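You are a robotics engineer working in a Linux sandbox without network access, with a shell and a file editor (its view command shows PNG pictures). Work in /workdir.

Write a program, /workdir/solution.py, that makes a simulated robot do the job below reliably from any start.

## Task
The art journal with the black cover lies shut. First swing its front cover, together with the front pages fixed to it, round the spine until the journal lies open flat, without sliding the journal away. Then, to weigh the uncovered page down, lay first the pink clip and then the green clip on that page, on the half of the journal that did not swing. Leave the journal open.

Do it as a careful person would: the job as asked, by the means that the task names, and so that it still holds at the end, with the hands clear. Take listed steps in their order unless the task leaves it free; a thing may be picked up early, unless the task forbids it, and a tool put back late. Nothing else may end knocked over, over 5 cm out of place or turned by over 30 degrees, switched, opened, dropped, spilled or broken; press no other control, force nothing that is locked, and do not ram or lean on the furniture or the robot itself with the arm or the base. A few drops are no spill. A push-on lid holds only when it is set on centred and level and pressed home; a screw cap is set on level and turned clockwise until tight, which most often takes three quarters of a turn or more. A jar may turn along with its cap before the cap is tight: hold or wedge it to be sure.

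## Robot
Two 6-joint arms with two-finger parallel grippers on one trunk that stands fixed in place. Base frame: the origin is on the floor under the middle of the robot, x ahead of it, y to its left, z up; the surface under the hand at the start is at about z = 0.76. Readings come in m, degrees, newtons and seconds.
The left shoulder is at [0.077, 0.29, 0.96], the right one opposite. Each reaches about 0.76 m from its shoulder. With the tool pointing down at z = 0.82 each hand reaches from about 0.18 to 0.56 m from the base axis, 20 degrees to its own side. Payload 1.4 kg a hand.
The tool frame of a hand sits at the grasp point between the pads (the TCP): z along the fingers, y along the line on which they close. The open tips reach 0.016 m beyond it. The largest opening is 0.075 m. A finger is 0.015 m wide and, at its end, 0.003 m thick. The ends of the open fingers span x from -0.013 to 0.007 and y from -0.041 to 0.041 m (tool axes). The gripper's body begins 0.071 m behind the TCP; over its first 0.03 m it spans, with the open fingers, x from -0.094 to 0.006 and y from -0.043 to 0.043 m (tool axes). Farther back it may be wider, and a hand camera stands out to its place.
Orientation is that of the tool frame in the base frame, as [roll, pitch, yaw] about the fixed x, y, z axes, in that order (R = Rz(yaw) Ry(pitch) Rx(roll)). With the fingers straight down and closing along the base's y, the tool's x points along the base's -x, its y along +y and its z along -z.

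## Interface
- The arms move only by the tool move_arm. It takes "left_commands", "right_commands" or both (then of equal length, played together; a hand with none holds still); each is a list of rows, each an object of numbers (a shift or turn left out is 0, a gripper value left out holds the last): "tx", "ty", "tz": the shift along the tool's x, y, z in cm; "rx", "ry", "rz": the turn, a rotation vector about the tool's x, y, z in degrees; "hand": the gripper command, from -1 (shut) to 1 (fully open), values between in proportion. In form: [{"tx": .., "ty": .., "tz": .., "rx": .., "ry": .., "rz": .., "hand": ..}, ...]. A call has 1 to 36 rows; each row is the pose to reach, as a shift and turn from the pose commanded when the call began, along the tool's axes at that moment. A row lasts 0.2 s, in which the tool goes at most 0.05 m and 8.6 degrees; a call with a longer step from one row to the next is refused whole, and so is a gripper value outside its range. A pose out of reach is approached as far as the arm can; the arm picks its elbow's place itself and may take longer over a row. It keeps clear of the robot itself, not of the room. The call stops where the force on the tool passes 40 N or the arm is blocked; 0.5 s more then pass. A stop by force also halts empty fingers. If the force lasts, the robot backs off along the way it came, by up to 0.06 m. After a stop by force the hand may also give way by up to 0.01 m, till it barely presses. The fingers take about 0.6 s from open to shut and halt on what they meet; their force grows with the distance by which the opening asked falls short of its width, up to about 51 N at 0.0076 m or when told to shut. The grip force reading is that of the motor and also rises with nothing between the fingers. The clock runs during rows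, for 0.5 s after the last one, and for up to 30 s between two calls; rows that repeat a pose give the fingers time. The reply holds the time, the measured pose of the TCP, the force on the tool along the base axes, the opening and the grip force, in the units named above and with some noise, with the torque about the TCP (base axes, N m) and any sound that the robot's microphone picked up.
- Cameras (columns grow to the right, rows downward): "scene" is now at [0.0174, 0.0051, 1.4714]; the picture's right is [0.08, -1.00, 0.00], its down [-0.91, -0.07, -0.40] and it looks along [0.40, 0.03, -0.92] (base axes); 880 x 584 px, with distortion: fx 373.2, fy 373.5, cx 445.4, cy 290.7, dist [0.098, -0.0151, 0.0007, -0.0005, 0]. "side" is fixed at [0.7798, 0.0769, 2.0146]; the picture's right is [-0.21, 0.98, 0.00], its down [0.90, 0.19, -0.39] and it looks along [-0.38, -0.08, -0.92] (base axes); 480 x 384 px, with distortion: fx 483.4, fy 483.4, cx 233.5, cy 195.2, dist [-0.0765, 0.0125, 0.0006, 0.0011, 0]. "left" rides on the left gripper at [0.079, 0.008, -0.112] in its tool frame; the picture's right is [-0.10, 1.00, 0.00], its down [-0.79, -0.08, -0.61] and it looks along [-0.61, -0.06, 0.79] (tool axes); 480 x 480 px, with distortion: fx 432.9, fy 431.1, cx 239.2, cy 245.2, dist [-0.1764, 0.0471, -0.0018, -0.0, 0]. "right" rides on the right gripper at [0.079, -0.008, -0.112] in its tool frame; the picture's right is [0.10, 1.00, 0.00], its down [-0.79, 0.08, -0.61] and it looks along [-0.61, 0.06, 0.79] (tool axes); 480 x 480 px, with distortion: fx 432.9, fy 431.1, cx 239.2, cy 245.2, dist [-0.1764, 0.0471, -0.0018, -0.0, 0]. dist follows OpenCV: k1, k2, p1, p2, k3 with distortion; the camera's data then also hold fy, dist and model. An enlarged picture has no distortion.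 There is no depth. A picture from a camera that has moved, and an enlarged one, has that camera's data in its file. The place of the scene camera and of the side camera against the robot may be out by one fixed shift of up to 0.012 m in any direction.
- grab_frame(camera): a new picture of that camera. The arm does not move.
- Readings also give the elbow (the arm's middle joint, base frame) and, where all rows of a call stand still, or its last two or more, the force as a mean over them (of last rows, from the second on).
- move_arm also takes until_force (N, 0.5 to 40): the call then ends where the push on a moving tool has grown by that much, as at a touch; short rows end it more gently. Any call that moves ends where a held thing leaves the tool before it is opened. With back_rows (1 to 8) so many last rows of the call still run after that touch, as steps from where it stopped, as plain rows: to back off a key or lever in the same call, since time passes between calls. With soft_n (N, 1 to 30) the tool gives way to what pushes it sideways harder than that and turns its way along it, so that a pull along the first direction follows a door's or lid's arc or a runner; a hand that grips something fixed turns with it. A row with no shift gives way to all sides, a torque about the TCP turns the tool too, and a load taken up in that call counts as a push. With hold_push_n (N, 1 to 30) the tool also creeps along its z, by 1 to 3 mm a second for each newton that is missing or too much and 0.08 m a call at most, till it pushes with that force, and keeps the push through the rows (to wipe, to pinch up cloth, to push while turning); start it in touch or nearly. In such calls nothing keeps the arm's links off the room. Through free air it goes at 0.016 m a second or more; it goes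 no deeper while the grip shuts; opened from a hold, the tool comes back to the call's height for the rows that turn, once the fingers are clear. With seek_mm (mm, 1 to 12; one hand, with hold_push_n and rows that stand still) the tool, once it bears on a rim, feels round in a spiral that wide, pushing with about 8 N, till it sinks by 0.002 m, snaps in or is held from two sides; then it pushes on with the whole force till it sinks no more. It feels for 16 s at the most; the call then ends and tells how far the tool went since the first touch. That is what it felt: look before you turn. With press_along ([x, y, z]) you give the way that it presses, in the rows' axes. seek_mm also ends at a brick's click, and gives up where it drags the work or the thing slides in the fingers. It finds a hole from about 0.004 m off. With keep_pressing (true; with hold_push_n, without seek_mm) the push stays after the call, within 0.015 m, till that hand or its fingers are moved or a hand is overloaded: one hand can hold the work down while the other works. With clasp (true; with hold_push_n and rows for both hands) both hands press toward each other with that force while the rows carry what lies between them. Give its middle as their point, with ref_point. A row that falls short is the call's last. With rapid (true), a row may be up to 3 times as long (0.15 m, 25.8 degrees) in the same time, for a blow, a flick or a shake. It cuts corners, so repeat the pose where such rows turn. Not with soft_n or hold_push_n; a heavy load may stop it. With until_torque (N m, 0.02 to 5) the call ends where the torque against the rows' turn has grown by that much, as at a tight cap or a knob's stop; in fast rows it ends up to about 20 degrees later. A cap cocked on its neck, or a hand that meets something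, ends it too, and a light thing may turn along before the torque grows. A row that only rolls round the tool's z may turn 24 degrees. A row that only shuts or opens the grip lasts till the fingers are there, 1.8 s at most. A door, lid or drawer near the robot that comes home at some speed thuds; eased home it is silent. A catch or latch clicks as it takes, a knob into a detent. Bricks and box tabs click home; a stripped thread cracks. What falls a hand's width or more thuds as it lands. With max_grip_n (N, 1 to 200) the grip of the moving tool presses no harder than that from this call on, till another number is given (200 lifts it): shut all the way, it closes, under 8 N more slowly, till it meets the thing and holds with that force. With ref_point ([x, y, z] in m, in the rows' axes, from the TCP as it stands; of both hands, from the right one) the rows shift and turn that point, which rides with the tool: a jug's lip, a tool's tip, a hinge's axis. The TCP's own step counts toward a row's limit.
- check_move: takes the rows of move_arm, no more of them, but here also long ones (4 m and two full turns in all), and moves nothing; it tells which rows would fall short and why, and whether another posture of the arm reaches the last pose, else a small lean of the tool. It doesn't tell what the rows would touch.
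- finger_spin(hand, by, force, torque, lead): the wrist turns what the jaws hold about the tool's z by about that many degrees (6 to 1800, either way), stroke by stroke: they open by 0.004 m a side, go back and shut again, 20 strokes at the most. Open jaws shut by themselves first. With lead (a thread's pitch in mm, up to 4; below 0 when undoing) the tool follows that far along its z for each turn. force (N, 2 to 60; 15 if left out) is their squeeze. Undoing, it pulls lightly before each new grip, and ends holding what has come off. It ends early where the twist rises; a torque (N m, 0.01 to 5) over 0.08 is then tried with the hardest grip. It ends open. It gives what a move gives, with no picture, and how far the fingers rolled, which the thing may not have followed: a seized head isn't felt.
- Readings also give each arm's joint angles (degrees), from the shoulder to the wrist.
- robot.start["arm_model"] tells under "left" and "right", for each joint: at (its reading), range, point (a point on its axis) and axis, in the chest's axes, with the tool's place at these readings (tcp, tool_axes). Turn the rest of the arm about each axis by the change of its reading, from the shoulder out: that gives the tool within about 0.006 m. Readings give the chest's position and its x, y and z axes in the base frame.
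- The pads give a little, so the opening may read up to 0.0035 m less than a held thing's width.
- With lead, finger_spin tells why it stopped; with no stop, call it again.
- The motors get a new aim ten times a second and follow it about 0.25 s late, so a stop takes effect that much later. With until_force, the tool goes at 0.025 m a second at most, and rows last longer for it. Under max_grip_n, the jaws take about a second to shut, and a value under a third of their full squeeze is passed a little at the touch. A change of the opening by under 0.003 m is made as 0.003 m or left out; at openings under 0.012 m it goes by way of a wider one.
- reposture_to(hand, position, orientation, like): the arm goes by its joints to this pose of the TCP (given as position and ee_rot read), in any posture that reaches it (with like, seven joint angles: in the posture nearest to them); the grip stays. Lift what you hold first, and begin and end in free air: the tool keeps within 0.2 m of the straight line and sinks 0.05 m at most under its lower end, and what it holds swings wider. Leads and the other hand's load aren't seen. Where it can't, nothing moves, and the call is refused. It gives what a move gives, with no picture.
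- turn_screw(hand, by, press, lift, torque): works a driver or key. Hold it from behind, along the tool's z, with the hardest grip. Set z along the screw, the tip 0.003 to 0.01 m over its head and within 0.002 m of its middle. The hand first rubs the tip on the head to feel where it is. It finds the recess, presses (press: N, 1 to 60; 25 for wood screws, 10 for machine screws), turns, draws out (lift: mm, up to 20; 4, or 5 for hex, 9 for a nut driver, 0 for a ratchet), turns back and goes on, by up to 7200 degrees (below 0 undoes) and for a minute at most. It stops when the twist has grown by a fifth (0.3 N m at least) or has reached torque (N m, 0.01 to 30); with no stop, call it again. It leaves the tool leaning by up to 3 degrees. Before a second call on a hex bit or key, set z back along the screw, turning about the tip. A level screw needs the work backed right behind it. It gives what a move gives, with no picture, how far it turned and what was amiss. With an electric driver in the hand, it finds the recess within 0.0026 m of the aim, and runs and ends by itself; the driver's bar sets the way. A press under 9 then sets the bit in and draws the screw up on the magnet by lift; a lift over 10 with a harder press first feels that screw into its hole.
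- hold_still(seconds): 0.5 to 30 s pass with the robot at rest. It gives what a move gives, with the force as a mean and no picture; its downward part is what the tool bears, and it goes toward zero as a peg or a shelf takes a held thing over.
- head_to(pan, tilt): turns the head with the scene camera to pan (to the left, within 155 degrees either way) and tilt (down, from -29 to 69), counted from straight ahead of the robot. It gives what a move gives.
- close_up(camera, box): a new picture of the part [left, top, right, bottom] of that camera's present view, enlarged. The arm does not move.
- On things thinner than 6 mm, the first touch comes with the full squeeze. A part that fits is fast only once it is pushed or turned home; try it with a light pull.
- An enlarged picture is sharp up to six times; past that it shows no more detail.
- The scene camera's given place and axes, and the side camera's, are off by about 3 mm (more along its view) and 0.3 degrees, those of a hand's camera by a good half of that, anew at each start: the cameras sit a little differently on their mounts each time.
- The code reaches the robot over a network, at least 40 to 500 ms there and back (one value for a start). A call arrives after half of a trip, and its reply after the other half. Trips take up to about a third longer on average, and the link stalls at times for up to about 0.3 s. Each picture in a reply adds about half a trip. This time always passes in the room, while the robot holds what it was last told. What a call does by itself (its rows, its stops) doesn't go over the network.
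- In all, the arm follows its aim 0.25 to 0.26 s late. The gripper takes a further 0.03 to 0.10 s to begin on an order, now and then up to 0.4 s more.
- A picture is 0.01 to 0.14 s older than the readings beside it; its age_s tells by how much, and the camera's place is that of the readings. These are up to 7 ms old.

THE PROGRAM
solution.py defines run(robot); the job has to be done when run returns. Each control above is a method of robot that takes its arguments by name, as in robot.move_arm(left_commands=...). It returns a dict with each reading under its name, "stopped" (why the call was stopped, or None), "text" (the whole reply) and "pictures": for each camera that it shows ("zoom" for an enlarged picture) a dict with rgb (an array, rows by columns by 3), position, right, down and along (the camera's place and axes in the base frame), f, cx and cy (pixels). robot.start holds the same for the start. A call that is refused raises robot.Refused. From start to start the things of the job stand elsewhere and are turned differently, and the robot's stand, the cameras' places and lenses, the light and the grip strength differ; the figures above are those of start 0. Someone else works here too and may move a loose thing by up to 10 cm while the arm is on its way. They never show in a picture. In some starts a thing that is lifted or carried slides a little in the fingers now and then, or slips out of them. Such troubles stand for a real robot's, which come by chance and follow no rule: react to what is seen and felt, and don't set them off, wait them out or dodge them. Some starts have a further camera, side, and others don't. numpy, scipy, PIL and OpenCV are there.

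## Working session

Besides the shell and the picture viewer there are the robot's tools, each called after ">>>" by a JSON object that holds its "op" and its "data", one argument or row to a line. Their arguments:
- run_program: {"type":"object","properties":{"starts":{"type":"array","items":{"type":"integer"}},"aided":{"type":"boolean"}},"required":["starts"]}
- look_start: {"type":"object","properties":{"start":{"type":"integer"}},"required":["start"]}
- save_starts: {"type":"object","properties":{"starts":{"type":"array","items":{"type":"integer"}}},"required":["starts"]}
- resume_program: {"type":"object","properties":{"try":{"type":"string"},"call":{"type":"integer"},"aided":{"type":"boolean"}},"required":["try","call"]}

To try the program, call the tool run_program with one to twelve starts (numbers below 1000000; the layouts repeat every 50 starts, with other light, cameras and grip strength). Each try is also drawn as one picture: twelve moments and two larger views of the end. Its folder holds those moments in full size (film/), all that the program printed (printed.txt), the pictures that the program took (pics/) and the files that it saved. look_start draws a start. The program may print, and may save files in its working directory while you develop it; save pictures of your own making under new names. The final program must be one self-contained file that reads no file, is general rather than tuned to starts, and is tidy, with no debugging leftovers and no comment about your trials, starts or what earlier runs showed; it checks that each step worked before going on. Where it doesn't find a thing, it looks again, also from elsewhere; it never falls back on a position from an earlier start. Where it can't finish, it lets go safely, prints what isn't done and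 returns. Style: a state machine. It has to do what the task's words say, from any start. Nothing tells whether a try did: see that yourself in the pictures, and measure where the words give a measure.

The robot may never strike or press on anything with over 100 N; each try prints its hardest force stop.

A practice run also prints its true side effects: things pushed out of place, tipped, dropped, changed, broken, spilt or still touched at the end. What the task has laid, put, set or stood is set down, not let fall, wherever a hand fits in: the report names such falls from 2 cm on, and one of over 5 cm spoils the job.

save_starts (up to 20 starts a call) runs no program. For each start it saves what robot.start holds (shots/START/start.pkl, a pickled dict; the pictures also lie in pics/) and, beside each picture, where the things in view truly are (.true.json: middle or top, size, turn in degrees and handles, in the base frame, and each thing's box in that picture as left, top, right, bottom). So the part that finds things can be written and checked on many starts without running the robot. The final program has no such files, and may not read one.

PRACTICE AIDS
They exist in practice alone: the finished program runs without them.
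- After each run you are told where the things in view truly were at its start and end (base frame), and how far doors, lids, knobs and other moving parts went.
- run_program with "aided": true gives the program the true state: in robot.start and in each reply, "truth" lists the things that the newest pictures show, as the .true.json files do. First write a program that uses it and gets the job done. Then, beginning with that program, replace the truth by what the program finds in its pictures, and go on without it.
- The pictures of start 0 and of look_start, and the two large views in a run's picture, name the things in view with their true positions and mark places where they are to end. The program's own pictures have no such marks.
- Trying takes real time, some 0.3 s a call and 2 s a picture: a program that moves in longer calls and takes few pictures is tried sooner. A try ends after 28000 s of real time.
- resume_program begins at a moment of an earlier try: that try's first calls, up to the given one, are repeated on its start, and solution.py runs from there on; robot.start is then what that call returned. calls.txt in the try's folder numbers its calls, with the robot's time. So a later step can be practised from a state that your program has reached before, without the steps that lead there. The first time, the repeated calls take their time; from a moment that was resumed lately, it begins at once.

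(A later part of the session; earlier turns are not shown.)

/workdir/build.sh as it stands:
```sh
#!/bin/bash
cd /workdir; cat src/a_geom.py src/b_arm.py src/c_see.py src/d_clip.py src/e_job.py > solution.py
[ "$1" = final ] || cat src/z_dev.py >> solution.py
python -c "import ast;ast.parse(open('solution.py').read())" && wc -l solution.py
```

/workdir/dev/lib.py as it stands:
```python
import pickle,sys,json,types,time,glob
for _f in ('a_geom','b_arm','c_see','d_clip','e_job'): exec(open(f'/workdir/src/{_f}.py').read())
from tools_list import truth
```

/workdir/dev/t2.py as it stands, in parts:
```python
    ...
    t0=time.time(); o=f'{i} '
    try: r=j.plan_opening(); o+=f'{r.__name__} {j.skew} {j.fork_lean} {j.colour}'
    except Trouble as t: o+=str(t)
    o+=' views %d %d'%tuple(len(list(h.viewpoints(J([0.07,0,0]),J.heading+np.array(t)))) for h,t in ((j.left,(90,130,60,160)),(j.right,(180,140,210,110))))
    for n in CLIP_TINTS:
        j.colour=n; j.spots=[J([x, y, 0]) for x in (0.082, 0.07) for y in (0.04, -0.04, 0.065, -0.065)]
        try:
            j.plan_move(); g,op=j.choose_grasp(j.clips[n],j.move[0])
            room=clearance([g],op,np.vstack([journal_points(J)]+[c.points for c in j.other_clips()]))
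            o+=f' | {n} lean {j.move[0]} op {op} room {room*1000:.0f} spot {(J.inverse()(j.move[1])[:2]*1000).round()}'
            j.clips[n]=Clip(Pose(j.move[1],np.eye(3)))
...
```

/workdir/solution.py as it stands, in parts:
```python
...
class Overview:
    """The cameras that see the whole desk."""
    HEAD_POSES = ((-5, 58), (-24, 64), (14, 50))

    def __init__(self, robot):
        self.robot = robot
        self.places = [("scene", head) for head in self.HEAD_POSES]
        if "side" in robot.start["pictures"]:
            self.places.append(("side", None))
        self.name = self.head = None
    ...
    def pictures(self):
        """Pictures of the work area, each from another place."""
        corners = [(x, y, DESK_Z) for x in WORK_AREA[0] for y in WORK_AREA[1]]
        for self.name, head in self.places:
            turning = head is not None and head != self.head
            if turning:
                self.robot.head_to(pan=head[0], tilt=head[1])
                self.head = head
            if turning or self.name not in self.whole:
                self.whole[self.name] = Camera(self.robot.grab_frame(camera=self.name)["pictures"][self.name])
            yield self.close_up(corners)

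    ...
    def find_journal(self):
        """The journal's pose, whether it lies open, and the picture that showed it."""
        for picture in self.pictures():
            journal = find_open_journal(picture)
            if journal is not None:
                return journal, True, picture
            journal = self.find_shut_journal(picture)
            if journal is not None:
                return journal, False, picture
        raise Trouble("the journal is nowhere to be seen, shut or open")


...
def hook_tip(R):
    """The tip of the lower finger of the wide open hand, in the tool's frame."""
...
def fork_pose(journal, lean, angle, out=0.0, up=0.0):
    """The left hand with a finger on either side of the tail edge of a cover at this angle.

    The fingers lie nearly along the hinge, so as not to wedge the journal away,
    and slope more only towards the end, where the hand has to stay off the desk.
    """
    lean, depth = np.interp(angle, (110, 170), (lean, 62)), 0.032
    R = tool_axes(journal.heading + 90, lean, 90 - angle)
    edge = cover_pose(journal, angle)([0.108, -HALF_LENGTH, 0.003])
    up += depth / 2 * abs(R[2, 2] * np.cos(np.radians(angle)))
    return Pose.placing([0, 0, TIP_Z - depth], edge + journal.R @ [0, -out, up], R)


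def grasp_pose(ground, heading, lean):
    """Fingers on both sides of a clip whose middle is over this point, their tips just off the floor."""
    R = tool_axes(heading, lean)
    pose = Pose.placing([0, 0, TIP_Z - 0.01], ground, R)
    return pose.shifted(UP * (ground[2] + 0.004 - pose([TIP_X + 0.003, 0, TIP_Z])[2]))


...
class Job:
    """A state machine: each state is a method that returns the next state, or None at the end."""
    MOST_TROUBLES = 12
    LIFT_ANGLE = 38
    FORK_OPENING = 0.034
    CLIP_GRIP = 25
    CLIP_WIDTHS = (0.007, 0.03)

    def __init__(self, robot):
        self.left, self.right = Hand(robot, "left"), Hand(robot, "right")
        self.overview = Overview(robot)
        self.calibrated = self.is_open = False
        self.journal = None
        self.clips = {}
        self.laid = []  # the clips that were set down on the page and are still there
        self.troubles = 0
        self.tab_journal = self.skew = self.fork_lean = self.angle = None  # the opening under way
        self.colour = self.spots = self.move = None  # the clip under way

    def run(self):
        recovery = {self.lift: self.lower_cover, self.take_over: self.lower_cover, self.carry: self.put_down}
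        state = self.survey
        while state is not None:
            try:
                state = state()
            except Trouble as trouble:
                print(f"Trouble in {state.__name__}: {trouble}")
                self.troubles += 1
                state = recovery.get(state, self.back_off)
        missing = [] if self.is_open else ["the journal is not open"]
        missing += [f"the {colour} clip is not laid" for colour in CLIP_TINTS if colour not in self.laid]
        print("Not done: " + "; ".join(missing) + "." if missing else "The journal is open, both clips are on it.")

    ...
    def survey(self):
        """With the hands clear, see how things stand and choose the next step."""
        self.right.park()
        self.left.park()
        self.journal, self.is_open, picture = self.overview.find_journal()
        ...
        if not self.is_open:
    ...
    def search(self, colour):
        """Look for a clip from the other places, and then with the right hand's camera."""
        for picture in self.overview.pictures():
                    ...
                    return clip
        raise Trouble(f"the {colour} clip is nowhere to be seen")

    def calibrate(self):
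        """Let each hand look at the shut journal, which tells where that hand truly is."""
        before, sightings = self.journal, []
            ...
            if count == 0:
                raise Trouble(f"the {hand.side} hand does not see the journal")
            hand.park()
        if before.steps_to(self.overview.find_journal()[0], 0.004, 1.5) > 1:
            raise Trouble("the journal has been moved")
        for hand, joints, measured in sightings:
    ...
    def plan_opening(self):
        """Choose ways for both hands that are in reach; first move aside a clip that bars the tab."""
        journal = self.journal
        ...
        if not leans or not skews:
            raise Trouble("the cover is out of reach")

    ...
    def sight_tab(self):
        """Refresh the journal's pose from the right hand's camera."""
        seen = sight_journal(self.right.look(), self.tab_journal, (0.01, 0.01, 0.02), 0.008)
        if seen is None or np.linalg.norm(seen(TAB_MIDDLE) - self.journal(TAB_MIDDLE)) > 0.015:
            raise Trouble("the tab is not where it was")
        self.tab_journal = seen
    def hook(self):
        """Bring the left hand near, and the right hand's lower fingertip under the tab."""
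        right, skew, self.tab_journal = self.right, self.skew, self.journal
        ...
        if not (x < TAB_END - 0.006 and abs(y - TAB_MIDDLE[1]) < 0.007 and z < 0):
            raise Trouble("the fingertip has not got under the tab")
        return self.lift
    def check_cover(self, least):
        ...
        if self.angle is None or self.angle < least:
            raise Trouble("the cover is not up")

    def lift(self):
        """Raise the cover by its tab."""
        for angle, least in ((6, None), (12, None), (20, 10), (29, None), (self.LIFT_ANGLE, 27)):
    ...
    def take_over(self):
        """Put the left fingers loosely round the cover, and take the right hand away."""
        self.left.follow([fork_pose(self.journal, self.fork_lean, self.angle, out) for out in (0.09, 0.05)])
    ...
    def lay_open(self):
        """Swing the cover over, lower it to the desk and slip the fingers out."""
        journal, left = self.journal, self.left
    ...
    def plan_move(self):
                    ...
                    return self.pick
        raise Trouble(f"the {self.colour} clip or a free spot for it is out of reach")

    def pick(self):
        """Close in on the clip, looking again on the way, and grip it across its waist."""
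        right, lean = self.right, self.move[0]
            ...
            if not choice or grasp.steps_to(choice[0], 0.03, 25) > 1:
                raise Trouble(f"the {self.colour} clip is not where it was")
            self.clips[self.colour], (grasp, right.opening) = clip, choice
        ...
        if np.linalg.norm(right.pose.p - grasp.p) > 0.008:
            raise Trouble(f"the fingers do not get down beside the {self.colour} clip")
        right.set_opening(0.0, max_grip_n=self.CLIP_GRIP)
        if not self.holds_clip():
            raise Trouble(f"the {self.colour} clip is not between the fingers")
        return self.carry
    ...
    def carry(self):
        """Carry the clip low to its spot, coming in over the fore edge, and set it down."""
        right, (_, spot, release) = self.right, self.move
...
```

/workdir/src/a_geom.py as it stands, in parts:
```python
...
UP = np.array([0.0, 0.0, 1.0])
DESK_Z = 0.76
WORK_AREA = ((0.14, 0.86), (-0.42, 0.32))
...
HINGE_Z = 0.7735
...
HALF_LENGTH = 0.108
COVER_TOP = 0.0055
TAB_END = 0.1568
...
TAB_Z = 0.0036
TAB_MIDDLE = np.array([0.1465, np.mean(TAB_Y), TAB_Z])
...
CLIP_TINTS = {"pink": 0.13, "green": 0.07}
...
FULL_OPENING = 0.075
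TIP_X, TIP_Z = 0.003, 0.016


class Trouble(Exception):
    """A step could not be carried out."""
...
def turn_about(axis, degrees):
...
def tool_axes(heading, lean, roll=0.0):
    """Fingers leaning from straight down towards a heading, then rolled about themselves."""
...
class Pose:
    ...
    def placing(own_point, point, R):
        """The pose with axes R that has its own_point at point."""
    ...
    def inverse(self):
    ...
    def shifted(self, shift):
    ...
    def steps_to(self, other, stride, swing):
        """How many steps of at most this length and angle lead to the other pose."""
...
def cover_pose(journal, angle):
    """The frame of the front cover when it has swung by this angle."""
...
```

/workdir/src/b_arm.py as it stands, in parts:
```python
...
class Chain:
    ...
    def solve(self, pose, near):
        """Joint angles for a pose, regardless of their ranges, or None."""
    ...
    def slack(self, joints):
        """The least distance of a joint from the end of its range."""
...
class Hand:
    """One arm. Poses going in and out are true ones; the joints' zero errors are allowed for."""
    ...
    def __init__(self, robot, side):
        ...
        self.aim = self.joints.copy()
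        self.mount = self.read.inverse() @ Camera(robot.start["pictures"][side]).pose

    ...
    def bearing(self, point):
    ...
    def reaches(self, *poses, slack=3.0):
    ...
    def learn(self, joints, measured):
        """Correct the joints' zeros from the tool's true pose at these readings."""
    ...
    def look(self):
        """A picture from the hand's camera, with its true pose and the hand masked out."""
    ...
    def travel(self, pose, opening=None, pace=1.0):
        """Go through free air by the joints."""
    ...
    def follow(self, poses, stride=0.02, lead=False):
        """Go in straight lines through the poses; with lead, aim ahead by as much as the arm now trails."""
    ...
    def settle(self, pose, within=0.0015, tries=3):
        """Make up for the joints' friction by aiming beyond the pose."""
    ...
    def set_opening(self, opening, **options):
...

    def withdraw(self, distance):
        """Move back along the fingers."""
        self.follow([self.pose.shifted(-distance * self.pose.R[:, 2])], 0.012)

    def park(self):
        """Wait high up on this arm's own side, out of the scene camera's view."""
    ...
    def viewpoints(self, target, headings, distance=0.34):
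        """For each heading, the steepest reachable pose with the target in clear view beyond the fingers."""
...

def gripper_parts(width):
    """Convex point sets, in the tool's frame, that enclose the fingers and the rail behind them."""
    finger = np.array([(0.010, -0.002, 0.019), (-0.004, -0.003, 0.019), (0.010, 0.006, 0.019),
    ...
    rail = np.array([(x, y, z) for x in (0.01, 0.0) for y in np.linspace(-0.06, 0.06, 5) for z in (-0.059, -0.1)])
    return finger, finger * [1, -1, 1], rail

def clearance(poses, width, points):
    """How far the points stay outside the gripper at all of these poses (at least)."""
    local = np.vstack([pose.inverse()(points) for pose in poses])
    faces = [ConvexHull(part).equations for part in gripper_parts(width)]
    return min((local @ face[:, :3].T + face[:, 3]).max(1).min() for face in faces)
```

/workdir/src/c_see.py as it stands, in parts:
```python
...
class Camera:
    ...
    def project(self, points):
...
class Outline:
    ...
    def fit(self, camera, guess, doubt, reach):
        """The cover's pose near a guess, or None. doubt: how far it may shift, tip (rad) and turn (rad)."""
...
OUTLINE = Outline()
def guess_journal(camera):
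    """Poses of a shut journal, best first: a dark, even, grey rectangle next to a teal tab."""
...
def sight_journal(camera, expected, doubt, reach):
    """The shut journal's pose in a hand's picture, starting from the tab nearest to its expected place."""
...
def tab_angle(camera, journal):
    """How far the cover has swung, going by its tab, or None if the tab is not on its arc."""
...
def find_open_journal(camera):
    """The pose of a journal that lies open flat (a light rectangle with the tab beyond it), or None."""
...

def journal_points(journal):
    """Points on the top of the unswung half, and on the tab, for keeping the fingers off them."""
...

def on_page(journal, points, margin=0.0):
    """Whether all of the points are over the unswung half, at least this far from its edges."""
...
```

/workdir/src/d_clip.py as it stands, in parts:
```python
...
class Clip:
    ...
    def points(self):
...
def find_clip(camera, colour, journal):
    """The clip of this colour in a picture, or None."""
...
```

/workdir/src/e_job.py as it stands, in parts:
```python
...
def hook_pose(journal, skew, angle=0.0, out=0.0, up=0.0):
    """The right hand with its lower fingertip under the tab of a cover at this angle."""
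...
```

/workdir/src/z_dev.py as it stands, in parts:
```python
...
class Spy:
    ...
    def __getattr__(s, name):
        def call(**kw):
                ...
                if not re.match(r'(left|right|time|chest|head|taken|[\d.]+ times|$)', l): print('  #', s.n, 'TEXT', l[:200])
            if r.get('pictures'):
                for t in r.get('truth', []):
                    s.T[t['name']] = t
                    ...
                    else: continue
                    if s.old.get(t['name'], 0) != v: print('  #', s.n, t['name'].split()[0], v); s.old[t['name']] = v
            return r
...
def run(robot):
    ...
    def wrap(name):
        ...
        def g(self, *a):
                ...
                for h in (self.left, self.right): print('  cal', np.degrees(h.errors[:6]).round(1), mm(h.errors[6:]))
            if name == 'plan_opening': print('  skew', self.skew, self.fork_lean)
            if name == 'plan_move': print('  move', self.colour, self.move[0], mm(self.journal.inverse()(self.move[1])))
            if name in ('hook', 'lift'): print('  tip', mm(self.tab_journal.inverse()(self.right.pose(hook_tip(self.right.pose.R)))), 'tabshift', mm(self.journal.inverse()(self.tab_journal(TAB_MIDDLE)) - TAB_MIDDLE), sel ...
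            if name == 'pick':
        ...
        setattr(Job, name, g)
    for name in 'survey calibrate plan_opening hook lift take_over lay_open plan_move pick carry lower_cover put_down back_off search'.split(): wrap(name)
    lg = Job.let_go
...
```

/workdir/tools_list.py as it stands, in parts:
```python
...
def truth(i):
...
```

```bash
cd /workdir && python - <<'EOF'
b=open('src/b_arm.py').read()
b=b.replace('''enclose the fingers and the rail behind them."""''','''enclose the fingers, their rail and the body."""''')
b=b.replace('''    return finger, finger * [1, -1, 1], rail''','''    body = np.array([(x, y, z) for x in (-0.094, 0.006) for y in (-0.043, 0.043) for z in (-0.071, -0.101)])
    return finger, finger * [1, -1, 1], rail, body''')
open('src/b_arm.py','w').write(b)
EOF
cat > dev/t3.py <<'EOF'
exec(open('dev/lib.py').read())
def fork2(journal, slant, angle, out=0.0, off=0, rad=0.105):
    depth=0.032
    sl=np.interp(angle,(70,170),(slant,28))
    R = turn_about(journal.R[:,1], max(90-angle,0)*(1-off)) @ tool_axes(journal.heading + 90, 90-sl, 90 - max(angle,90)+off*max(90-angle,0))
    edge = cover_pose(journal, angle)([rad, -HALF_LENGTH, 0.003])
    return Pose.placing([0, 0, TIP_Z - depth+out], edge, R)
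def J_(i):
    T=truth(i); return Pose(T['journal front pages']['pivot'],turn_about(UP,T['art journal']['yaw']))
s=pickle.load(open(f'shots/21/start.pkl','rb')); h,r=(Hand(types.SimpleNamespace(start=s),k) for k in ('left','right'))
def dense(width):
    rng=np.random.default_rng(0); P=[]
    for part in gripper_parts(width):
        for a in part:
            for b in part: P+=list(np.linspace(a,b,6))
    return np.array(P)
D=dense(0.075); J=J_(0)
Js=[J_(i) for i in range(30)]
def sl(h,p):
    q=h.chain.solve(p,h.chain.home); return -20 if q is None else h.chain.slack(q)
for A in (40,50,56):
  print('A',A,'hook slack',np.sort([sl(r,hook_pose(J,0,A)) for J in Js]).round()[:3])
  for slant,off in ((20,1),(25,1),(20,0.5),(25,0.5),(30,0.5),(20,0),(25,0),(30,0)):
    S=[min(sl(h,fork2(J,slant,a,o,off)) for a,o in ((A,.07),(A-7,.07),(A-7,0),(A+10,0),(100,0),(170,0))) for J in Js]
    p=fork2(J,slant,A-5,0,off)
    print('  slant',slant,'off',off,'slack',np.sort(S).round()[:5],'offplane',round(np.degrees(np.arcsin(p.R[:,2]@cover_pose(J,A-5).R[:,2]))),'gap',[round(1000*clearance([fork2(J,slant,A,0,off)],0.058,hook_pose(J,k,A)(D))) for k in (-30,-15,0,15,30)])
EOF
python dev/t3.py
```

```text
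A 40 hook slack [16. 17. 17.]
  slant 20 off 1 slack [ 2.  5.  5.  8. 14.] offplane -16 gap [0, 10, 17, 27, 33]
  slant 25 off 1 slack [ 5.  8.  8. 11. 17.] offplane -20 gap [-4, 5, 15, 24, 31]
  slant 20 off 0.5 slack [-2. -2. -2.  2.  6.] offplane -9 gap [-4, 6, 16, 21, 30]
  slant 25 off 0.5 slack [ 6.  6.  6. 10. 15.] offplane -11 gap [-10, 0, 13, 17, 26]
  slant 30 off 0.5 slack [10. 10. 10. 13. 18.] offplane -13 gap [-13, -7, 8, 16, 24]
  slant 20 off 0 slack [-20. -20. -20. -20. -20.] offplane 0 gap [-5, 5, 13, 22, 28]
  slant 25 off 0 slack [-20. -20.  -7.  -7.  -3.] offplane 0 gap [-10, 0, 13, 17, 24]
  slant 30 off 0 slack [1. 1. 5. 7. 8.] offplane 0 gap [-10, -8, 11, 11, 23]
A 50 hook slack [16. 17. 17.]
  slant 20 off 1 slack [ 4.  7.  7. 10. 15.] offplane -14 gap [0, 11, 15, 23, 30]
  slant 25 off 1 slack [ 8. 11. 11. 14. 19.] offplane -17 gap [-6, 6, 16, 20, 27]
  slant 20 off 0.5 slack [ 3.  5.  5.  9. 14.] offplane -8 gap [-4, 7, 13, 22, 27]
  slant 25 off 0.5 slack [ 7.  8.  8. 12. 17.] offplane -9 gap [-10, 1, 13, 16, 23]
  slant 30 off 0.5 slack [11. 12. 12. 16. 21.] offplane -11 gap [-14, -6, 8, 16, 18]
  slant 20 off 0 slack [-6. -6. -6. -2.  3.] offplane 0 gap [-3, 6, 13, 22, 26]
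  slant 25 off 0 slack [ 6.  6.  6. 10. 14.] offplane 0 gap [-10, -1, 8, 17, 24]
  slant 30 off 0 slack [ 9.  9. 10. 13. 18.] offplane 0 gap [-13, -9, 8, 11, 19]
A 56 hook slack [17. 18. 18.]
  slant 20 off 1 slack [ 5.  9.  9. 12. 16.] offplane -12 gap [-1, 10, 15, 23, 28]
  slant 25 off 1 slack [ 9. 14. 14. 16. 20.] offplane -15 gap [-5, 5, 12, 21, 25]
  slant 20 off 0.5 slack [ 4.  7.  7. 10. 15.] offplane -7 gap [-3, 6, 13, 22, 25]
  slant 25 off 0.5 slack [ 8. 10. 10. 13. 19.] offplane -8 gap [-8, 1, 12, 19, 24]
  slant 30 off 0.5 slack [13. 15. 15. 18. 23.] offplane -10 gap [-15, -6, 10, 14, 17]
  slant 20 off 0 slack [ 3.  5.  5.  8. 12.] offplane 0 gap [-3, 6, 16, 21, 27]
  slant 25 off 0 slack [ 6.  7.  7. 11. 16.] offplane 0 gap [-9, -1, 11, 15, 22]
  slant 30 off 0 slack [11. 11. 11. 14. 19.] offplane 0 gap [-14, -9, 6, 14, 20]
```

```bash
cd /workdir && python - <<'EOF'
b=open('src/b_arm.py').read()
b=b.replace('''    def withdraw(self, distance):
        """Move back along the fingers."""
        self.follow([self.pose.shifted(-distance * self.pose.R[:, 2])], 0.012)
''','''    def retreat(self, shift):
        """Make as much of a straight move as is in reach."""
        poses = [self.pose.shifted(shift * share) for share in (1.0, 0.75, 0.5, 0.25, 0.0)]
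        self.follow([next(filter(self.reaches, poses), poses[-1])], 0.012)

    def withdraw(self, distance):
        self.retreat(-distance * self.pose.R[:, 2])
''')
b=b.replace('''    faces = [ConvexHull(part).equations for part in gripper_parts(width)]
''','''    faces = [ConvexHull(part).equations for part in gripper_parts(width) + (CAMERA_BOX,)]
''')
b=b.replace('''def gripper_parts(width):''','''CAMERA_BOX = np.array([(x, y, z) for x in (0.06, 0.1) for y in (-0.03, 0.03) for z in (-0.135, -0.1)])


def gripper_parts(width):''')
open('src/b_arm.py','w').write(b)
EOF
cat > src/e_job.py <<'EOF'


# ---------------------------------------------------------------- looking over the desk

class Overview:
    """The cameras that see the whole desk."""
    HEAD_POSES = ((-5, 58), (-24, 64), (14, 50))

    def __init__(self, robot):
        self.robot = robot
        self.places = [("scene", head) for head in self.HEAD_POSES]
        if "side" in robot.start["pictures"]:
            self.places.append(("side", None))
        self.name = self.head = None
        self.whole = {}
        self.rise = {"scene": 0.0, "side": 0.0}  # how much higher each camera is than it says

    def pictures(self):
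        """Pictures of the work area, each from another place."""
        corners = [(x, y, DESK_Z) for x in WORK_AREA[0] for y in WORK_AREA[1]]
        for name, head in self.places:
            self.name = name
            if head not in (None, self.head):
                self.robot.head_to(pan=head[0], tilt=head[1])
                self.head = head
                self.whole.pop(name, None)
            if name not in self.whole:
                self.whole[name] = Camera(self.robot.grab_frame(camera=name)["pictures"][name])
            yield self.close_up(corners)

    def close_up(self, points):
        whole = self.whole[self.name]
        pixels = whole.project(points)
        low = np.clip(pixels.min(0), 0, whole.size - 41)
        high = np.clip(pixels.max(0), low + 40, whole.size - 1)
        reply = self.robot.close_up(camera=self.name, box=np.r_[low, high].astype(int).tolist())
        camera = Camera(reply["pictures"]["zoom"])
        camera.pose = camera.pose.shifted(UP * self.rise[self.name])
        return camera

    def find_shut_journal(self, picture):
        for guess in guess_journal(picture)[:2]:
            camera = self.close_up(guess([(x, y, 0) for x in (-0.03, 0.19) for y in (-0.14, 0.14)]))
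            journal = OUTLINE.fit(camera, guess, (0.02, 0.01, 0.1), 0.015)
            if journal is not None and abs(HINGE_Z - journal.p[2]) < 0.025:
                self.rise[self.name] += HINGE_Z - journal.p[2]
                return journal.shifted(UP * (HINGE_Z - journal.p[2]))
        return None

    def find_journal(self):
        """The journal's pose, whether it lies open, and the picture that showed it."""
        for picture in self.pictures():
            journal = find_open_journal(picture)
            if journal is not None:
                return journal, True, picture
            journal = self.find_shut_journal(picture)
            if journal is not None:
                return journal, False, picture
        raise Trouble("the journal is nowhere to be seen, shut or open")


# ---------------------------------------------------------------- poses of the hands

def backed(pose, distance):
    return pose.shifted(-distance * pose.R[:, 2])


def hook_pose(journal, skew, angle=0.0, out=0.0, up=0.0):
    """The wide open right hand with its lower fingertip under the tab of a cover at this angle.

    It comes in at a skew that avoids the clips, and on the way up it swings clear of the left hand.
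    """
    R = tool_axes(journal.heading + 180 + np.interp(angle, (15, 45), (skew, 12)), 50, -90)
    edge = cover_pose(journal, angle)([TAB_END, TAB_MIDDLE[1], TAB_Z])
    return Pose.placing(HOOK_TIP, edge + 0.014 * R[:, 2] + journal.R @ [out, 0, up], R)


def fork_pose(journal, slant, angle):
    """The left hand with a finger on either side of the tail edge of a cover at this angle.

    On the way up the fingers lie in the cover's plane, so that they do not wedge the journal away;
    on the way down they slope to the desk, so that the hand stays above it.
    """
    slope, depth = np.interp(angle, (70, 170), (slant, 28)), 0.032
    R = tool_axes(journal.heading + 90, 90 - slope, min(90 - angle, 0))
    R = turn_about(journal.R[:, 1], max(90 - angle, 0)) @ R
    cover = cover_pose(journal, angle)
    edge = cover([0.102, -HALF_LENGTH, 0.003 - depth / 2 * R[:, 2] @ cover.R[:, 2]])
    return Pose.placing([0, 0, TIP_Z - depth], edge, R)


def fork_exit(journal, slant):
    """The left hand's last poses: with the cover all but down, slipped out from under it, and raised."""
    end = fork_pose(journal, slant, 170)
    lowest = min(end([TIP_X, side * (FORK_OPENING / 2 + 0.003), TIP_Z])[2] for side in (-1, 1))
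    end = end.shifted(UP * (DESK_Z + 0.005 - lowest))
    return [end.shifted(journal.R @ shift) for shift in ([0, 0, 0], [0, -0.052, 0.007], [0, -0.065, 0.1])]


def tip_height(pose):
    """The height of the fingertips of a hand that closes along a level line."""
    return pose([TIP_X + 0.003, 0, TIP_Z])[2]


def grasp_pose(ground, heading, lean, gap=TIP_GAP):
    """Fingers on both sides of a clip whose middle is over this point, their tips just off the floor."""
    pose = Pose.placing([0, 0, TIP_Z - 0.01], ground, tool_axes(heading, lean))
    return pose.shifted(UP * (ground[2] + gap - tip_height(pose)))


def carried(pose, floor):
    """The pose that has a clip, gripped at this floor's height, just high enough to pass over the other."""
    return pose.shifted(UP * (DESK_Z + 0.042 - floor))


# ---------------------------------------------------------------- the job

class Job:
    """A state machine: each state is a method that returns the next state, or None at the end."""
    MOST_SURVEYS = 18
    LIFT_ANGLE = 47
    FORK_STANDOFF = 0.07
    HOVER = 0.09
    CLIP_GRIP_N = 25

    def __init__(self, robot):
        self.left, self.right = Hand(robot, "left"), Hand(robot, "right")
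        self.overview = Overview(robot)
        self.surveys = 0
        self.calibrated = self.is_open = False
        self.journal = None
        self.clips = {}
        self.laid = []  # the clips that were set down on the page and are still there
        self.near_journal = self.skew = self.slant = self.angle = None  # for the opening under way
        self.colour = self.spots = self.spot = self.lean = self.release = None  # for the clip under way

    def run(self):
        recovery = {self.lift: self.lower_cover, self.take_over: self.free_left, self.free_left: self.lower_cover,
                    self.pick: self.put_down, self.carry: self.put_down, self.back_off: self.survey}
        state = self.survey
        while state is not None:
            try:
                state = state()
            except Trouble as trouble:
                print(f"Trouble in {state.__name__}: {trouble}")
                state = recovery.get(state, self.back_off)
        missing = [] if self.is_open else ["the journal is not open"]
        missing += [f"the {colour} clip is not laid" for colour in CLIP_TINTS if colour not in self.laid]
        print("Not done: " + "; ".join(missing) + "." if missing else "The journal is open, both clips are on it.")

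    # ------------------------------------------------------------ looking

    def survey(self):
        """With the hands clear, see how things stand and choose the next step."""
        self.surveys += 1
        if self.surveys > self.MOST_SURVEYS + 1:
            return None
        self.right.park()
        self.left.park()
        self.journal, self.is_open, picture = self.overview.find_journal()
        self.clips = {colour: find_clip(picture, colour, self.journal) for colour in CLIP_TINTS}
        step = self.next_clip() if self.is_open else self.plan_opening if self.calibrated else self.calibrate
        return step if self.surveys <= self.MOST_SURVEYS else None

    def next_clip(self):
        """Check the clips that were laid, and turn to the first that is not on the page."""
        laid, self.laid = self.laid, []
        for colour in CLIP_TINTS:
            if self.clips[colour] is None:
                self.laid, checked = laid, self.laid
                self.clips[colour] = self.search(colour)
                self.laid = checked
            if colour not in laid or not on_page(self.journal, self.clips[colour].points):
                self.colour = colour
                self.spots = [self.journal([x, y, 0]) for x in (0.082, 0.07) for y in (0.04, -0.04, 0.065, -0.065)]
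                return self.plan_move
            self.laid.append(colour)
        return None

    def search(self, colour):
        """Look for a clip from the other places, and then with the right hand's camera."""
        for picture in self.overview.pictures():
            clip = find_clip(picture, colour, self.journal)
            if clip is not None:
                return clip
        for target in [np.array([x, y, DESK_Z]) for x in (0.3, 0.5) for y in (-0.3, -0.1, 0.1)]:
            for pose in self.right.viewpoints(target, [self.right.bearing(target)]):
                self.right.travel(pose)
                clip = find_clip(self.right.look(), colour, self.journal)
                if clip is not None:
                    self.right.park()
                    return clip
        raise Trouble(f"the {colour} clip is nowhere to be seen")

    def calibrate(self):
        """Let each hand look at the shut journal, which tells where that hand truly is."""
        journal, sightings = self.journal, []
        for hand, turns in ((self.left, (90, 130, 60, 160)), (self.right, (180, 140, 210, 110))):
            count = 0
            for pose in hand.viewpoints(journal([0.07, 0, 0]), journal.heading + np.array(turns)):
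                hand.travel(pose)
                seen = sight_journal(hand.look(), journal, (0.03, 0.1, 0.1), 0.02)
                if seen is not None:
                    sightings.append((hand, hand.joints, journal @ seen.inverse() @ hand.pose))
                    count += 1
                if count == 2:
                    break
            if count == 0:
                raise Trouble(f"the {hand.side} hand does not see the journal")
            hand.park()
        if journal.steps_to(self.overview.find_journal()[0], 0.004, 1.5) > 1:
            raise Trouble("the journal has been moved")
        for hand, joints, measured in sightings:
            hand.learn(joints, measured)
        self.calibrated = True
        return self.plan_opening

    # ------------------------------------------------------------ opening the journal

    def plan_opening(self):
        """Choose ways for both hands that are in reach; first move aside a clip that bars the tab."""
        journal = self.journal

        def fork_way(slant):
            sweep = [fork_pose(journal, slant, a) for a in (self.LIFT_ANGLE - 5, self.LIFT_ANGLE + 3, 70, 110, 140)]
            return sweep + [backed(pose, self.FORK_STANDOFF) for pose in sweep[:2]] + fork_exit(journal, slant)

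        def hook_way(skew):
            arc = [hook_pose(journal, skew, angle) for angle in (0, 20, self.LIFT_ANGLE)]
            return arc + [hook_pose(journal, skew, out=0.02, up=0.06)]

        def nearest_clip(skew):
            poses = [hook_pose(journal, skew, out=out, up=-0.003) for out in (0, 0.01, 0.02)]
            return min(((clearance(poses, FULL_OPENING, clip.points), colour)
                        for colour, clip in self.clips.items() if clip is not None), default=(1.0, None))

        slants = [slant for slant in (25, 31, 38, 46) if self.left.reaches(*fork_way(slant))]
        skews = [skew for skew in (0, 15, -15, 30) if self.right.reaches(*hook_way(skew))]
        if not slants or not skews:
            raise Trouble("the cover is out of reach")
        for skew in skews:
            if nearest_clip(skew)[0] > 0.004:
                self.skew, self.slant = skew, slants[0]
                return self.hook
        self.colour = nearest_clip(skews[0])[1]
        self.spots = [np.r_[journal([x, y, 0])[:2], DESK_Z] for x in (0.3, 0.36) for y in (0.02, -0.04)]
        return self.plan_move

    def sight_tab(self):
        """Refresh the journal's pose from the right hand's camera."""
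        seen = sight_journal(self.right.look(), self.near_journal, (0.01, 0.01, 0.02), 0.008)
        if seen is None or np.linalg.norm(seen(TAB_MIDDLE) - self.journal(TAB_MIDDLE)) > 0.016:
            raise Trouble("the tab is not where it was")
        self.near_journal = seen

    def hook(self):
        """Bring the left hand near, and the right hand's lower fingertip under the tab."""
        right, skew = self.right, self.skew
        self.near_journal, self.calibrated = self.journal, False  # a second attempt starts with new sightings
        self.left.travel(backed(fork_pose(self.journal, self.slant, self.LIFT_ANGLE), self.FORK_STANDOFF), 0.058)
        right.travel(hook_pose(self.journal, skew, out=0.02, up=0.06), FULL_OPENING)
        self.sight_tab()
        before = hook_pose(self.near_journal, skew, out=0.02)
        right.follow([before.shifted(UP * 0.015)])
        right.follow([before], 0.006, lead=True)
        self.sight_tab()
        right.settle(hook_pose(self.near_journal, skew, out=0.02), within=0.003)
        under = hook_pose(self.near_journal, skew, up=-0.001)
        right.follow([under], 0.005, lead=True)
        right.settle(under, within=0.002)
        x, y, z = self.near_journal.inverse()(right.pose(HOOK_TIP))
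        if not (x < TAB_END - 0.006 and abs(y - TAB_MIDDLE[1]) < 0.007 and z < 0):
            raise Trouble("the fingertip has not got under the tab")
        return self.lift

    def check_cover(self, least):
        """Read the cover's angle off its tab, with either hand's camera."""
        for hand in (self.right, self.left):
            angle = tab_angle(hand.look(), self.near_journal)
            if angle is not None and angle >= least:
                self.angle = angle
                return
        raise Trouble("the cover is not up")

    def lift(self):
        """Raise the cover by its tab."""
        for angle, least in ((6, None), (12, None), (20, 10), (29, None), (38, None), (self.LIFT_ANGLE, 38)):
            self.right.follow([hook_pose(self.near_journal, self.skew, angle)], 0.006, lead=True)
            if least is not None:
                self.check_cover(least)
        return self.take_over

    def take_over(self):
        """Put the left fingers loosely round the cover, and take the right hand away."""
        fork = fork_pose(self.journal, self.slant, np.clip(self.angle - 1, self.LIFT_ANGLE - 5, self.LIFT_ANGLE + 3))
        self.left.follow([backed(fork, 0.05)], 0.01)
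        self.left.follow([fork], 0.01, lead=True)
        self.left.set_opening(FORK_OPENING)
        self.right.withdraw(0.06)
        self.check_cover(25)
        return self.lay_open

    def lay_open(self):
        """Swing the cover over, lower it to the desk and slip the fingers out."""
        self.right.park()
        angles = np.linspace(self.LIFT_ANGLE + 3, 162, 30)
        self.left.follow([fork_pose(self.journal, self.slant, angle) for angle in angles])
        down, out, away = fork_exit(self.journal, self.slant)
        self.left.follow([down], 0.005, lead=True)
        self.left.follow([out], 0.005)
        self.left.follow([away])
        return self.survey

    # ------------------------------------------------------------ moving a clip

    def other_clips(self):
        return [clip for colour, clip in self.clips.items() if colour != self.colour and clip is not None]

    def choose_grasp(self, clip, lean):
        """Merit, pose and opening of the reachable grasp that keeps best clear of the neighbours, or None."""
        floor = clip.pose.p[2]
        journal = journal_points(self.journal, self.is_open) - UP * (floor - DESK_Z)
        neighbours = np.vstack([journal] + [other.points for other in self.other_clips()])
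        options = []
        for heading in (clip.pose.heading, clip.pose.heading + 180):
            aside = abs((heading - self.right.bearing(clip.pose.p) + 180) % 360 - 180)
            for shift, rise in ((0, 0), (-0.008, 0), (0.008, 0), (-0.008, 0.011)):
                grasp = grasp_pose(clip.pose([shift, 0, 0]), heading, lean, TIP_GAP + rise)
                if self.right.reaches(grasp, backed(grasp, self.HOVER), carried(grasp, floor)):
                    for opening in (0.054, 0.046) if clip.on_its_side else (0.044, 0.034):
                        room = clearance([grasp, backed(grasp, 0.02)], opening, neighbours)
                        merit = min(room, 0.004) + 0.2 * (opening - abs(shift)) - 0.4 * rise - 1e-5 * aside
                        options.append((merit, grasp, opening))
        return max(options, key=lambda option: option[0], default=None)

    def plan_move(self):
        """Choose a free spot, and a lean of the hand that serves both to pick up and to set down."""
        right, options = self.right, []
        for spot in self.spots:
            if options or any(np.linalg.norm((other.pose.p - spot)[:2]) < 0.07 for other in self.other_clips()):
                continue
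            poses = ((lean, grasp_pose(spot, right.bearing(spot), lean)) for lean in range(15, 46, 3))
            lean, release = next((entry for entry in poses
                                  if right.reaches(entry[1], carried(entry[1], spot[2]))), (None, None))
            for tilt in (0, -8, 8, -16, 16, -25) if release else ():
                choice = self.choose_grasp(self.clips[self.colour], lean + tilt)
                if choice is not None:
                    raised = release.shifted(UP * 0.0004 * abs(tilt))
                    options.append((choice[0] - 0.0004 * abs(tilt), lean + tilt, spot, raised))
        if not options:
            raise Trouble(f"the {self.colour} clip or a free spot for it is out of reach")
        _, self.lean, self.spot, self.release = max(options, key=lambda option: option[0])
        return self.pick

    def pick(self):
        """Close in on the clip, looking again on the way, and grip it across its waist."""
        right = self.right
        _, grasp, opening = self.choose_grasp(self.clips[self.colour], self.lean)
        right.travel(backed(grasp, self.HOVER), opening)
        for distance, lead in ((0.045, False), (0.018, True)):
            clip = find_clip(right.look(), self.colour, self.journal)
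            choice = clip and self.choose_grasp(clip, self.lean)
            if not choice or grasp.steps_to(choice[1], 0.03, 25) > 1:
                raise Trouble(f"the {self.colour} clip is not where it was")
            self.clips[self.colour] = clip
            _, grasp, right.opening = choice
            right.follow([backed(grasp, distance)], 0.012, lead)
        right.follow([grasp], 0.006, lead=True)
        right.settle(grasp, within=0.003, tries=2)
        if np.linalg.norm(right.pose.p - grasp.p) > 0.01:
            raise Trouble(f"the fingers do not get down beside the {self.colour} clip")
        right.set_opening(0.0, max_grip_n=self.CLIP_GRIP_N)
        self.check_grip()
        return self.carry

    def check_grip(self):
        if not 0.006 < self.right.width < 0.032:
            raise Trouble(f"the {self.colour} clip is not between the fingers")

    def carry(self):
        """Carry the clip low to its spot, coming in over the fore edge, and set it down."""
        right, floor = self.right, self.clips[self.colour].pose.p[2]
        release = self.release.shifted(UP * (tip_height(right.pose) - floor - TIP_GAP))
        above = carried(release, self.spot[2])
        entry = above.shifted(self.journal.R[:, 0] * (0.09 if self.is_open else 0.0))
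        right.follow([carried(right.pose, floor)], 0.01)
        self.check_grip()
        right.follow([entry, above])
        right.follow([release.shifted(UP * 0.012)], 0.008)
        self.check_grip()
        right.follow([release.shifted(-UP * 0.002)], 0.004, lead=True)
        self.check_grip()
        self.let_go()
        if self.is_open:
            self.laid.append(self.colour)
        return self.survey

    def let_go(self):
        self.right.set_opening(self.right.width + 0.026)
        self.right.withdraw(0.08)

    # ------------------------------------------------------------ getting out of trouble

    def free_left(self):
        """Take the left fingers off the cover."""
        self.left.set_opening(0.058)
        self.left.withdraw(0.05)
        return self.lower_cover

    def lower_cover(self):
        """Let the cover down again if it still rests on the right finger."""
        x, _, z = self.near_journal.inverse()(self.right.pose(HOOK_TIP))
        angle = tab_angle(self.right.look(), self.near_journal)
        if angle is not None and angle > 4 and np.hypot(x, z) < TAB_END:
            self.right.follow([hook_pose(self.near_journal, self.skew, a) for a in np.linspace(angle, 0, 8)], 0.008)
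        return self.back_off

    def put_down(self):
        """Set whatever the right hand still holds straight down."""
        right = self.right
        if right.opening == 0 and right.width > 0.004:
            floor = HINGE_Z if on_page(self.journal, right.pose.p, -0.03) else DESK_Z
            right.retreat(UP * min(0.0, floor + TIP_GAP - tip_height(right.pose)))
            self.let_go()
        return self.back_off

    def back_off(self):
        """Draw both hands back and up, to start afresh."""
        for hand in (self.right, self.left):
            if hand.pose.p[2] < DESK_Z + 0.16:
                hand.withdraw(0.05)
                hand.retreat(UP * 0.05)
        return self.survey


def run(robot):
    Job(robot).run()
EOF
python - <<'EOF'
a=open('/workdir/src/a_geom.py').read()
a=a.replace('''TIP_X, TIP_Z = 0.003, 0.016
''','''FORK_OPENING = 0.034
TIP_X, TIP_Z = 0.003, 0.016
HOOK_TIP = np.array([TIP_X, FULL_OPENING / 2, TIP_Z])
TIP_GAP = 0.004  # between the fingertips and what a gripped clip lies on
''')
open('/workdir/src/a_geom.py','w').write(a)
c=open('/workdir/src/c_see.py').read()
old=c[c.index('def journal_points'):c.index('def on_page')]
c=c.replace(old,'''def journal_points(journal, is_open):
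    """Points on the top of the unswung half and on the tab, for keeping the fingers off them."""
    top = 0.0 if is_open else COVER_TOP
    grid = [(x, y, top) for x in np.linspace(0, 0.138, 24) for y in np.linspace(-0.11, 0.11, 37)]
    return journal(grid if is_open else np.vstack([grid, OUTLINE.points[OUTLINE.on_tab]]))


''')
open('/workdir/src/c_see.py','w').write(c)
z=open('/workdir/src/z_dev.py').read()
z=z.replace("self.fork_lean","self.slant").replace("self.move[0]","self.lean").replace("self.move[1]","self.spot").replace("tab_journal","near_journal").replace("hook_tip(self.right.pose.R)","HOOK_TIP").replace("lower_cover put_down","free_left lower_cover put_down")
z=z.replace("            if r.get('pictures'):\n","            if 'truth' in r:\n").replace("if s.old.get(t['name'], 0) != v: print","if s.old.get(t['name'], 0) != v and (r.get('pictures') or 'journal' in t['name'] or r.get('stopped')): print")
open('/workdir/src/z_dev.py','w').write(z)
t=open('/workdir/dev/t2.py').read()
t=t.replace("j.fork_lean","j.slant").replace("j.move[0]","j.lean").replace("j.move[1]","j.spot").replace("g,op=","_,g,op=").replace("journal_points(J)","journal_points(J,True)").replace("    for n in CLIP_TINTS:\n","    j.is_open=True\n    for n in CLIP_TINTS:\n")
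open('/workdir/dev/t2.py','w').write(t)
EOF
python - <<'EOF'
exec(open('/workdir/dev/lib.py').read())
print(tool_axes(45,50,-90)[2,1])
EOF
python dev/t2.py; ./build.sh
```

```text
-0.766044443118978
0 hook 0 25 None views 4 4 | pink lean 18 op 0.044 room 93 spot [82. 40.] | green lean 15 op 0.044 room 52 spot [ 82. -40.] 1.0
1 hook 0 25 None views 4 4 | pink lean 33 op 0.044 room 26 spot [82. 40.] | green lean 30 op 0.044 room 113 spot [ 82. -40.] 1.1
2 plan_move None None green views 3 4 | pink lean 24 op 0.044 room 48 spot [82. 40.] | green lean 18 op 0.044 room 21 spot [ 82. -40.] 0.8
3 hook 0 25 None views 3 4 | pink lean 24 op 0.044 room 20 spot [82. 40.] | green lean 18 op 0.044 room 69 spot [ 82. -40.] 1.1
4 hook 0 25 None views 4 4 | pink lean 15 op 0.044 room 76 spot [82. 40.] | green lean 15 op 0.044 room 6 spot [ 82. -40.] 0.8
5 hook 0 25 None views 4 4 | pink lean 18 op 0.044 room 5 spot [82. 40.] | green lean 15 op 0.044 room 88 spot [ 82. -40.] 0.7
6 hook 0 25 None views 4 4 | pink lean 33 op 0.044 room 67 spot [82. 40.] | green lean 30 op 0.044 room 55 spot [ 82. -40.] 1.1
7 hook 0 25 None views 4 3 | pink lean 30 op 0.044 room 53 spot [82. 40.] | green lean 27 op 0.044 room 80 spot [ 82. -40.] 0.9
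8 hook 0 25 None views 4 4 | pink lean 21 op 0.044 room 51 spot [82. 40.] | green lean 15 op 0.044 room 84 spot [ 82. -40.] 0.9
9 plan_move None None green views 4 4 | pink lean 21 op 0.044 room 67 spot [82. 40.] | green lean 15 op 0.034 room 2 spot [ 82. -40.] 0.8
10 hook 0 25 None views 4 4 | pink lean 24 op 0.044 room 91 spot [82. 40.] | green lean 21 op 0.044 room 34 spot [ 82. -40.] 0.9
11 hook 0 25 None views 4 4 | pink lean 15 op 0.044 room 47 spot [82. 40.] | green lean 15 op 0.044 room 73 spot [ 82. -40.] 1.0
12 hook 0 25 None views 4 4 | pink lean 18 op 0.044 room 27 spot [82. 40.] | green lean 15 op 0.044 room 74 spot [ 82. -40.] 0.8
13 hook -15 25 None views 4 4 | pink lean 15 op 0.044 room 27 spot [82. 40.] | green lean 15 op 0.044 room 31 spot [ 82. -40.] 0.9
14 hook 0 25 None views 4 4 | pink lean 21 op 0.044 room 40 spot [82. 40.] | green lean 15 op 0.044 room 41 spot [ 82. -40.] 0.8
15 hook 0 25 None views 3 4 | pink lean 24 op 0.044 room 31 spot [82. 40.] | green lean 18 op 0.044 room 46 spot [ 82. -40.] 1.1
16 plan_move None None green views 4 4 | pink lean 24 op 0.044 room 96 spot [82. 40.] | green lean 21 op 0.044 room 26 spot [ 82. -40.] 0.9
17 hook 0 25 None views 3 4 | pink lean 24 op 0.044 room 32 spot [82. 40.] | green lean 18 op 0.044 room 40 spot [ 82. -40.] 1.0
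18 hook 0 25 None views 4 4 | pink lean 21 op 0.044 room 28 spot [82. 40.] | green lean 15 op 0.044 room 60 spot [ 82. -40.] 0.9
19 hook -15 25 None views 3 4 | pink lean 15 op 0.044 room 35 spot [82. 40.] | green lean 15 op 0.044 room 47 spot [ 82. -40.] 1.0
20 hook 0 25 None views 3 4 | pink lean 15 op 0.044 room 31 spot [82. 40.] | green lean 15 op 0.044 room 60 spot [ 82. -40.] 0.9
21 hook 0 25 None views 4 4 | pink lean 15 op 0.044 room 29 spot [82. 40.] | green lean 15 op 0.044 room 15 spot [ 82. -40.] 0.9
22 plan_move None None pink views 4 4 | pink lean 21 op 0.044 room 22 spot [82. 40.] | green lean 15 op 0.044 room 15 spot [ 82. -40.] 1.0
23 hook 0 25 None views 4 3 | pink lean 30 op 0.044 room 74 spot [82. 40.] | green lean 27 op 0.044 room 13 spot [ 82. -40.] 1.0
24 hook 15 25 None views 4 4 | pink lean 15 op 0.044 room 61 spot [82. 40.] | green lean 15 op 0.044 room 25 spot [ 82. -40.] 0.9
25 hook 0 25 None views 4 4 | pink lean 21 op 0.044 room 32 spot [82. 40.] | green lean 15 op 0.044 room 24 spot [ 82. -40.] 1.0
26 hook 0 25 None views 4 3 | pink lean 30 op 0.044 room 36 spot [82. 40.] | green lean 27 op 0.044 room 86 spot [ 82. -40.] 0.9
27 plan_move None None pink views 4 4 | pink lean 21 op 0.044 room 27 spot [82. 40.] | green lean 15 op 0.044 room 18 spot [ 82. -40.] 1.0
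28 hook 0 25 None views 3 4 | pink lean 15 op 0.044 room 37 spot [82. 40.] | green lean 15 op 0.044 room 30 spot [ 82. -40.] 0.9
29 plan_move None None green views 4 3 | pink lean 30 op 0.044 room 41 spot [82. 40.] | green lean 27 op 0.044 room 21 spot [ 82. -40.] 0.9
1165 solution.py
```

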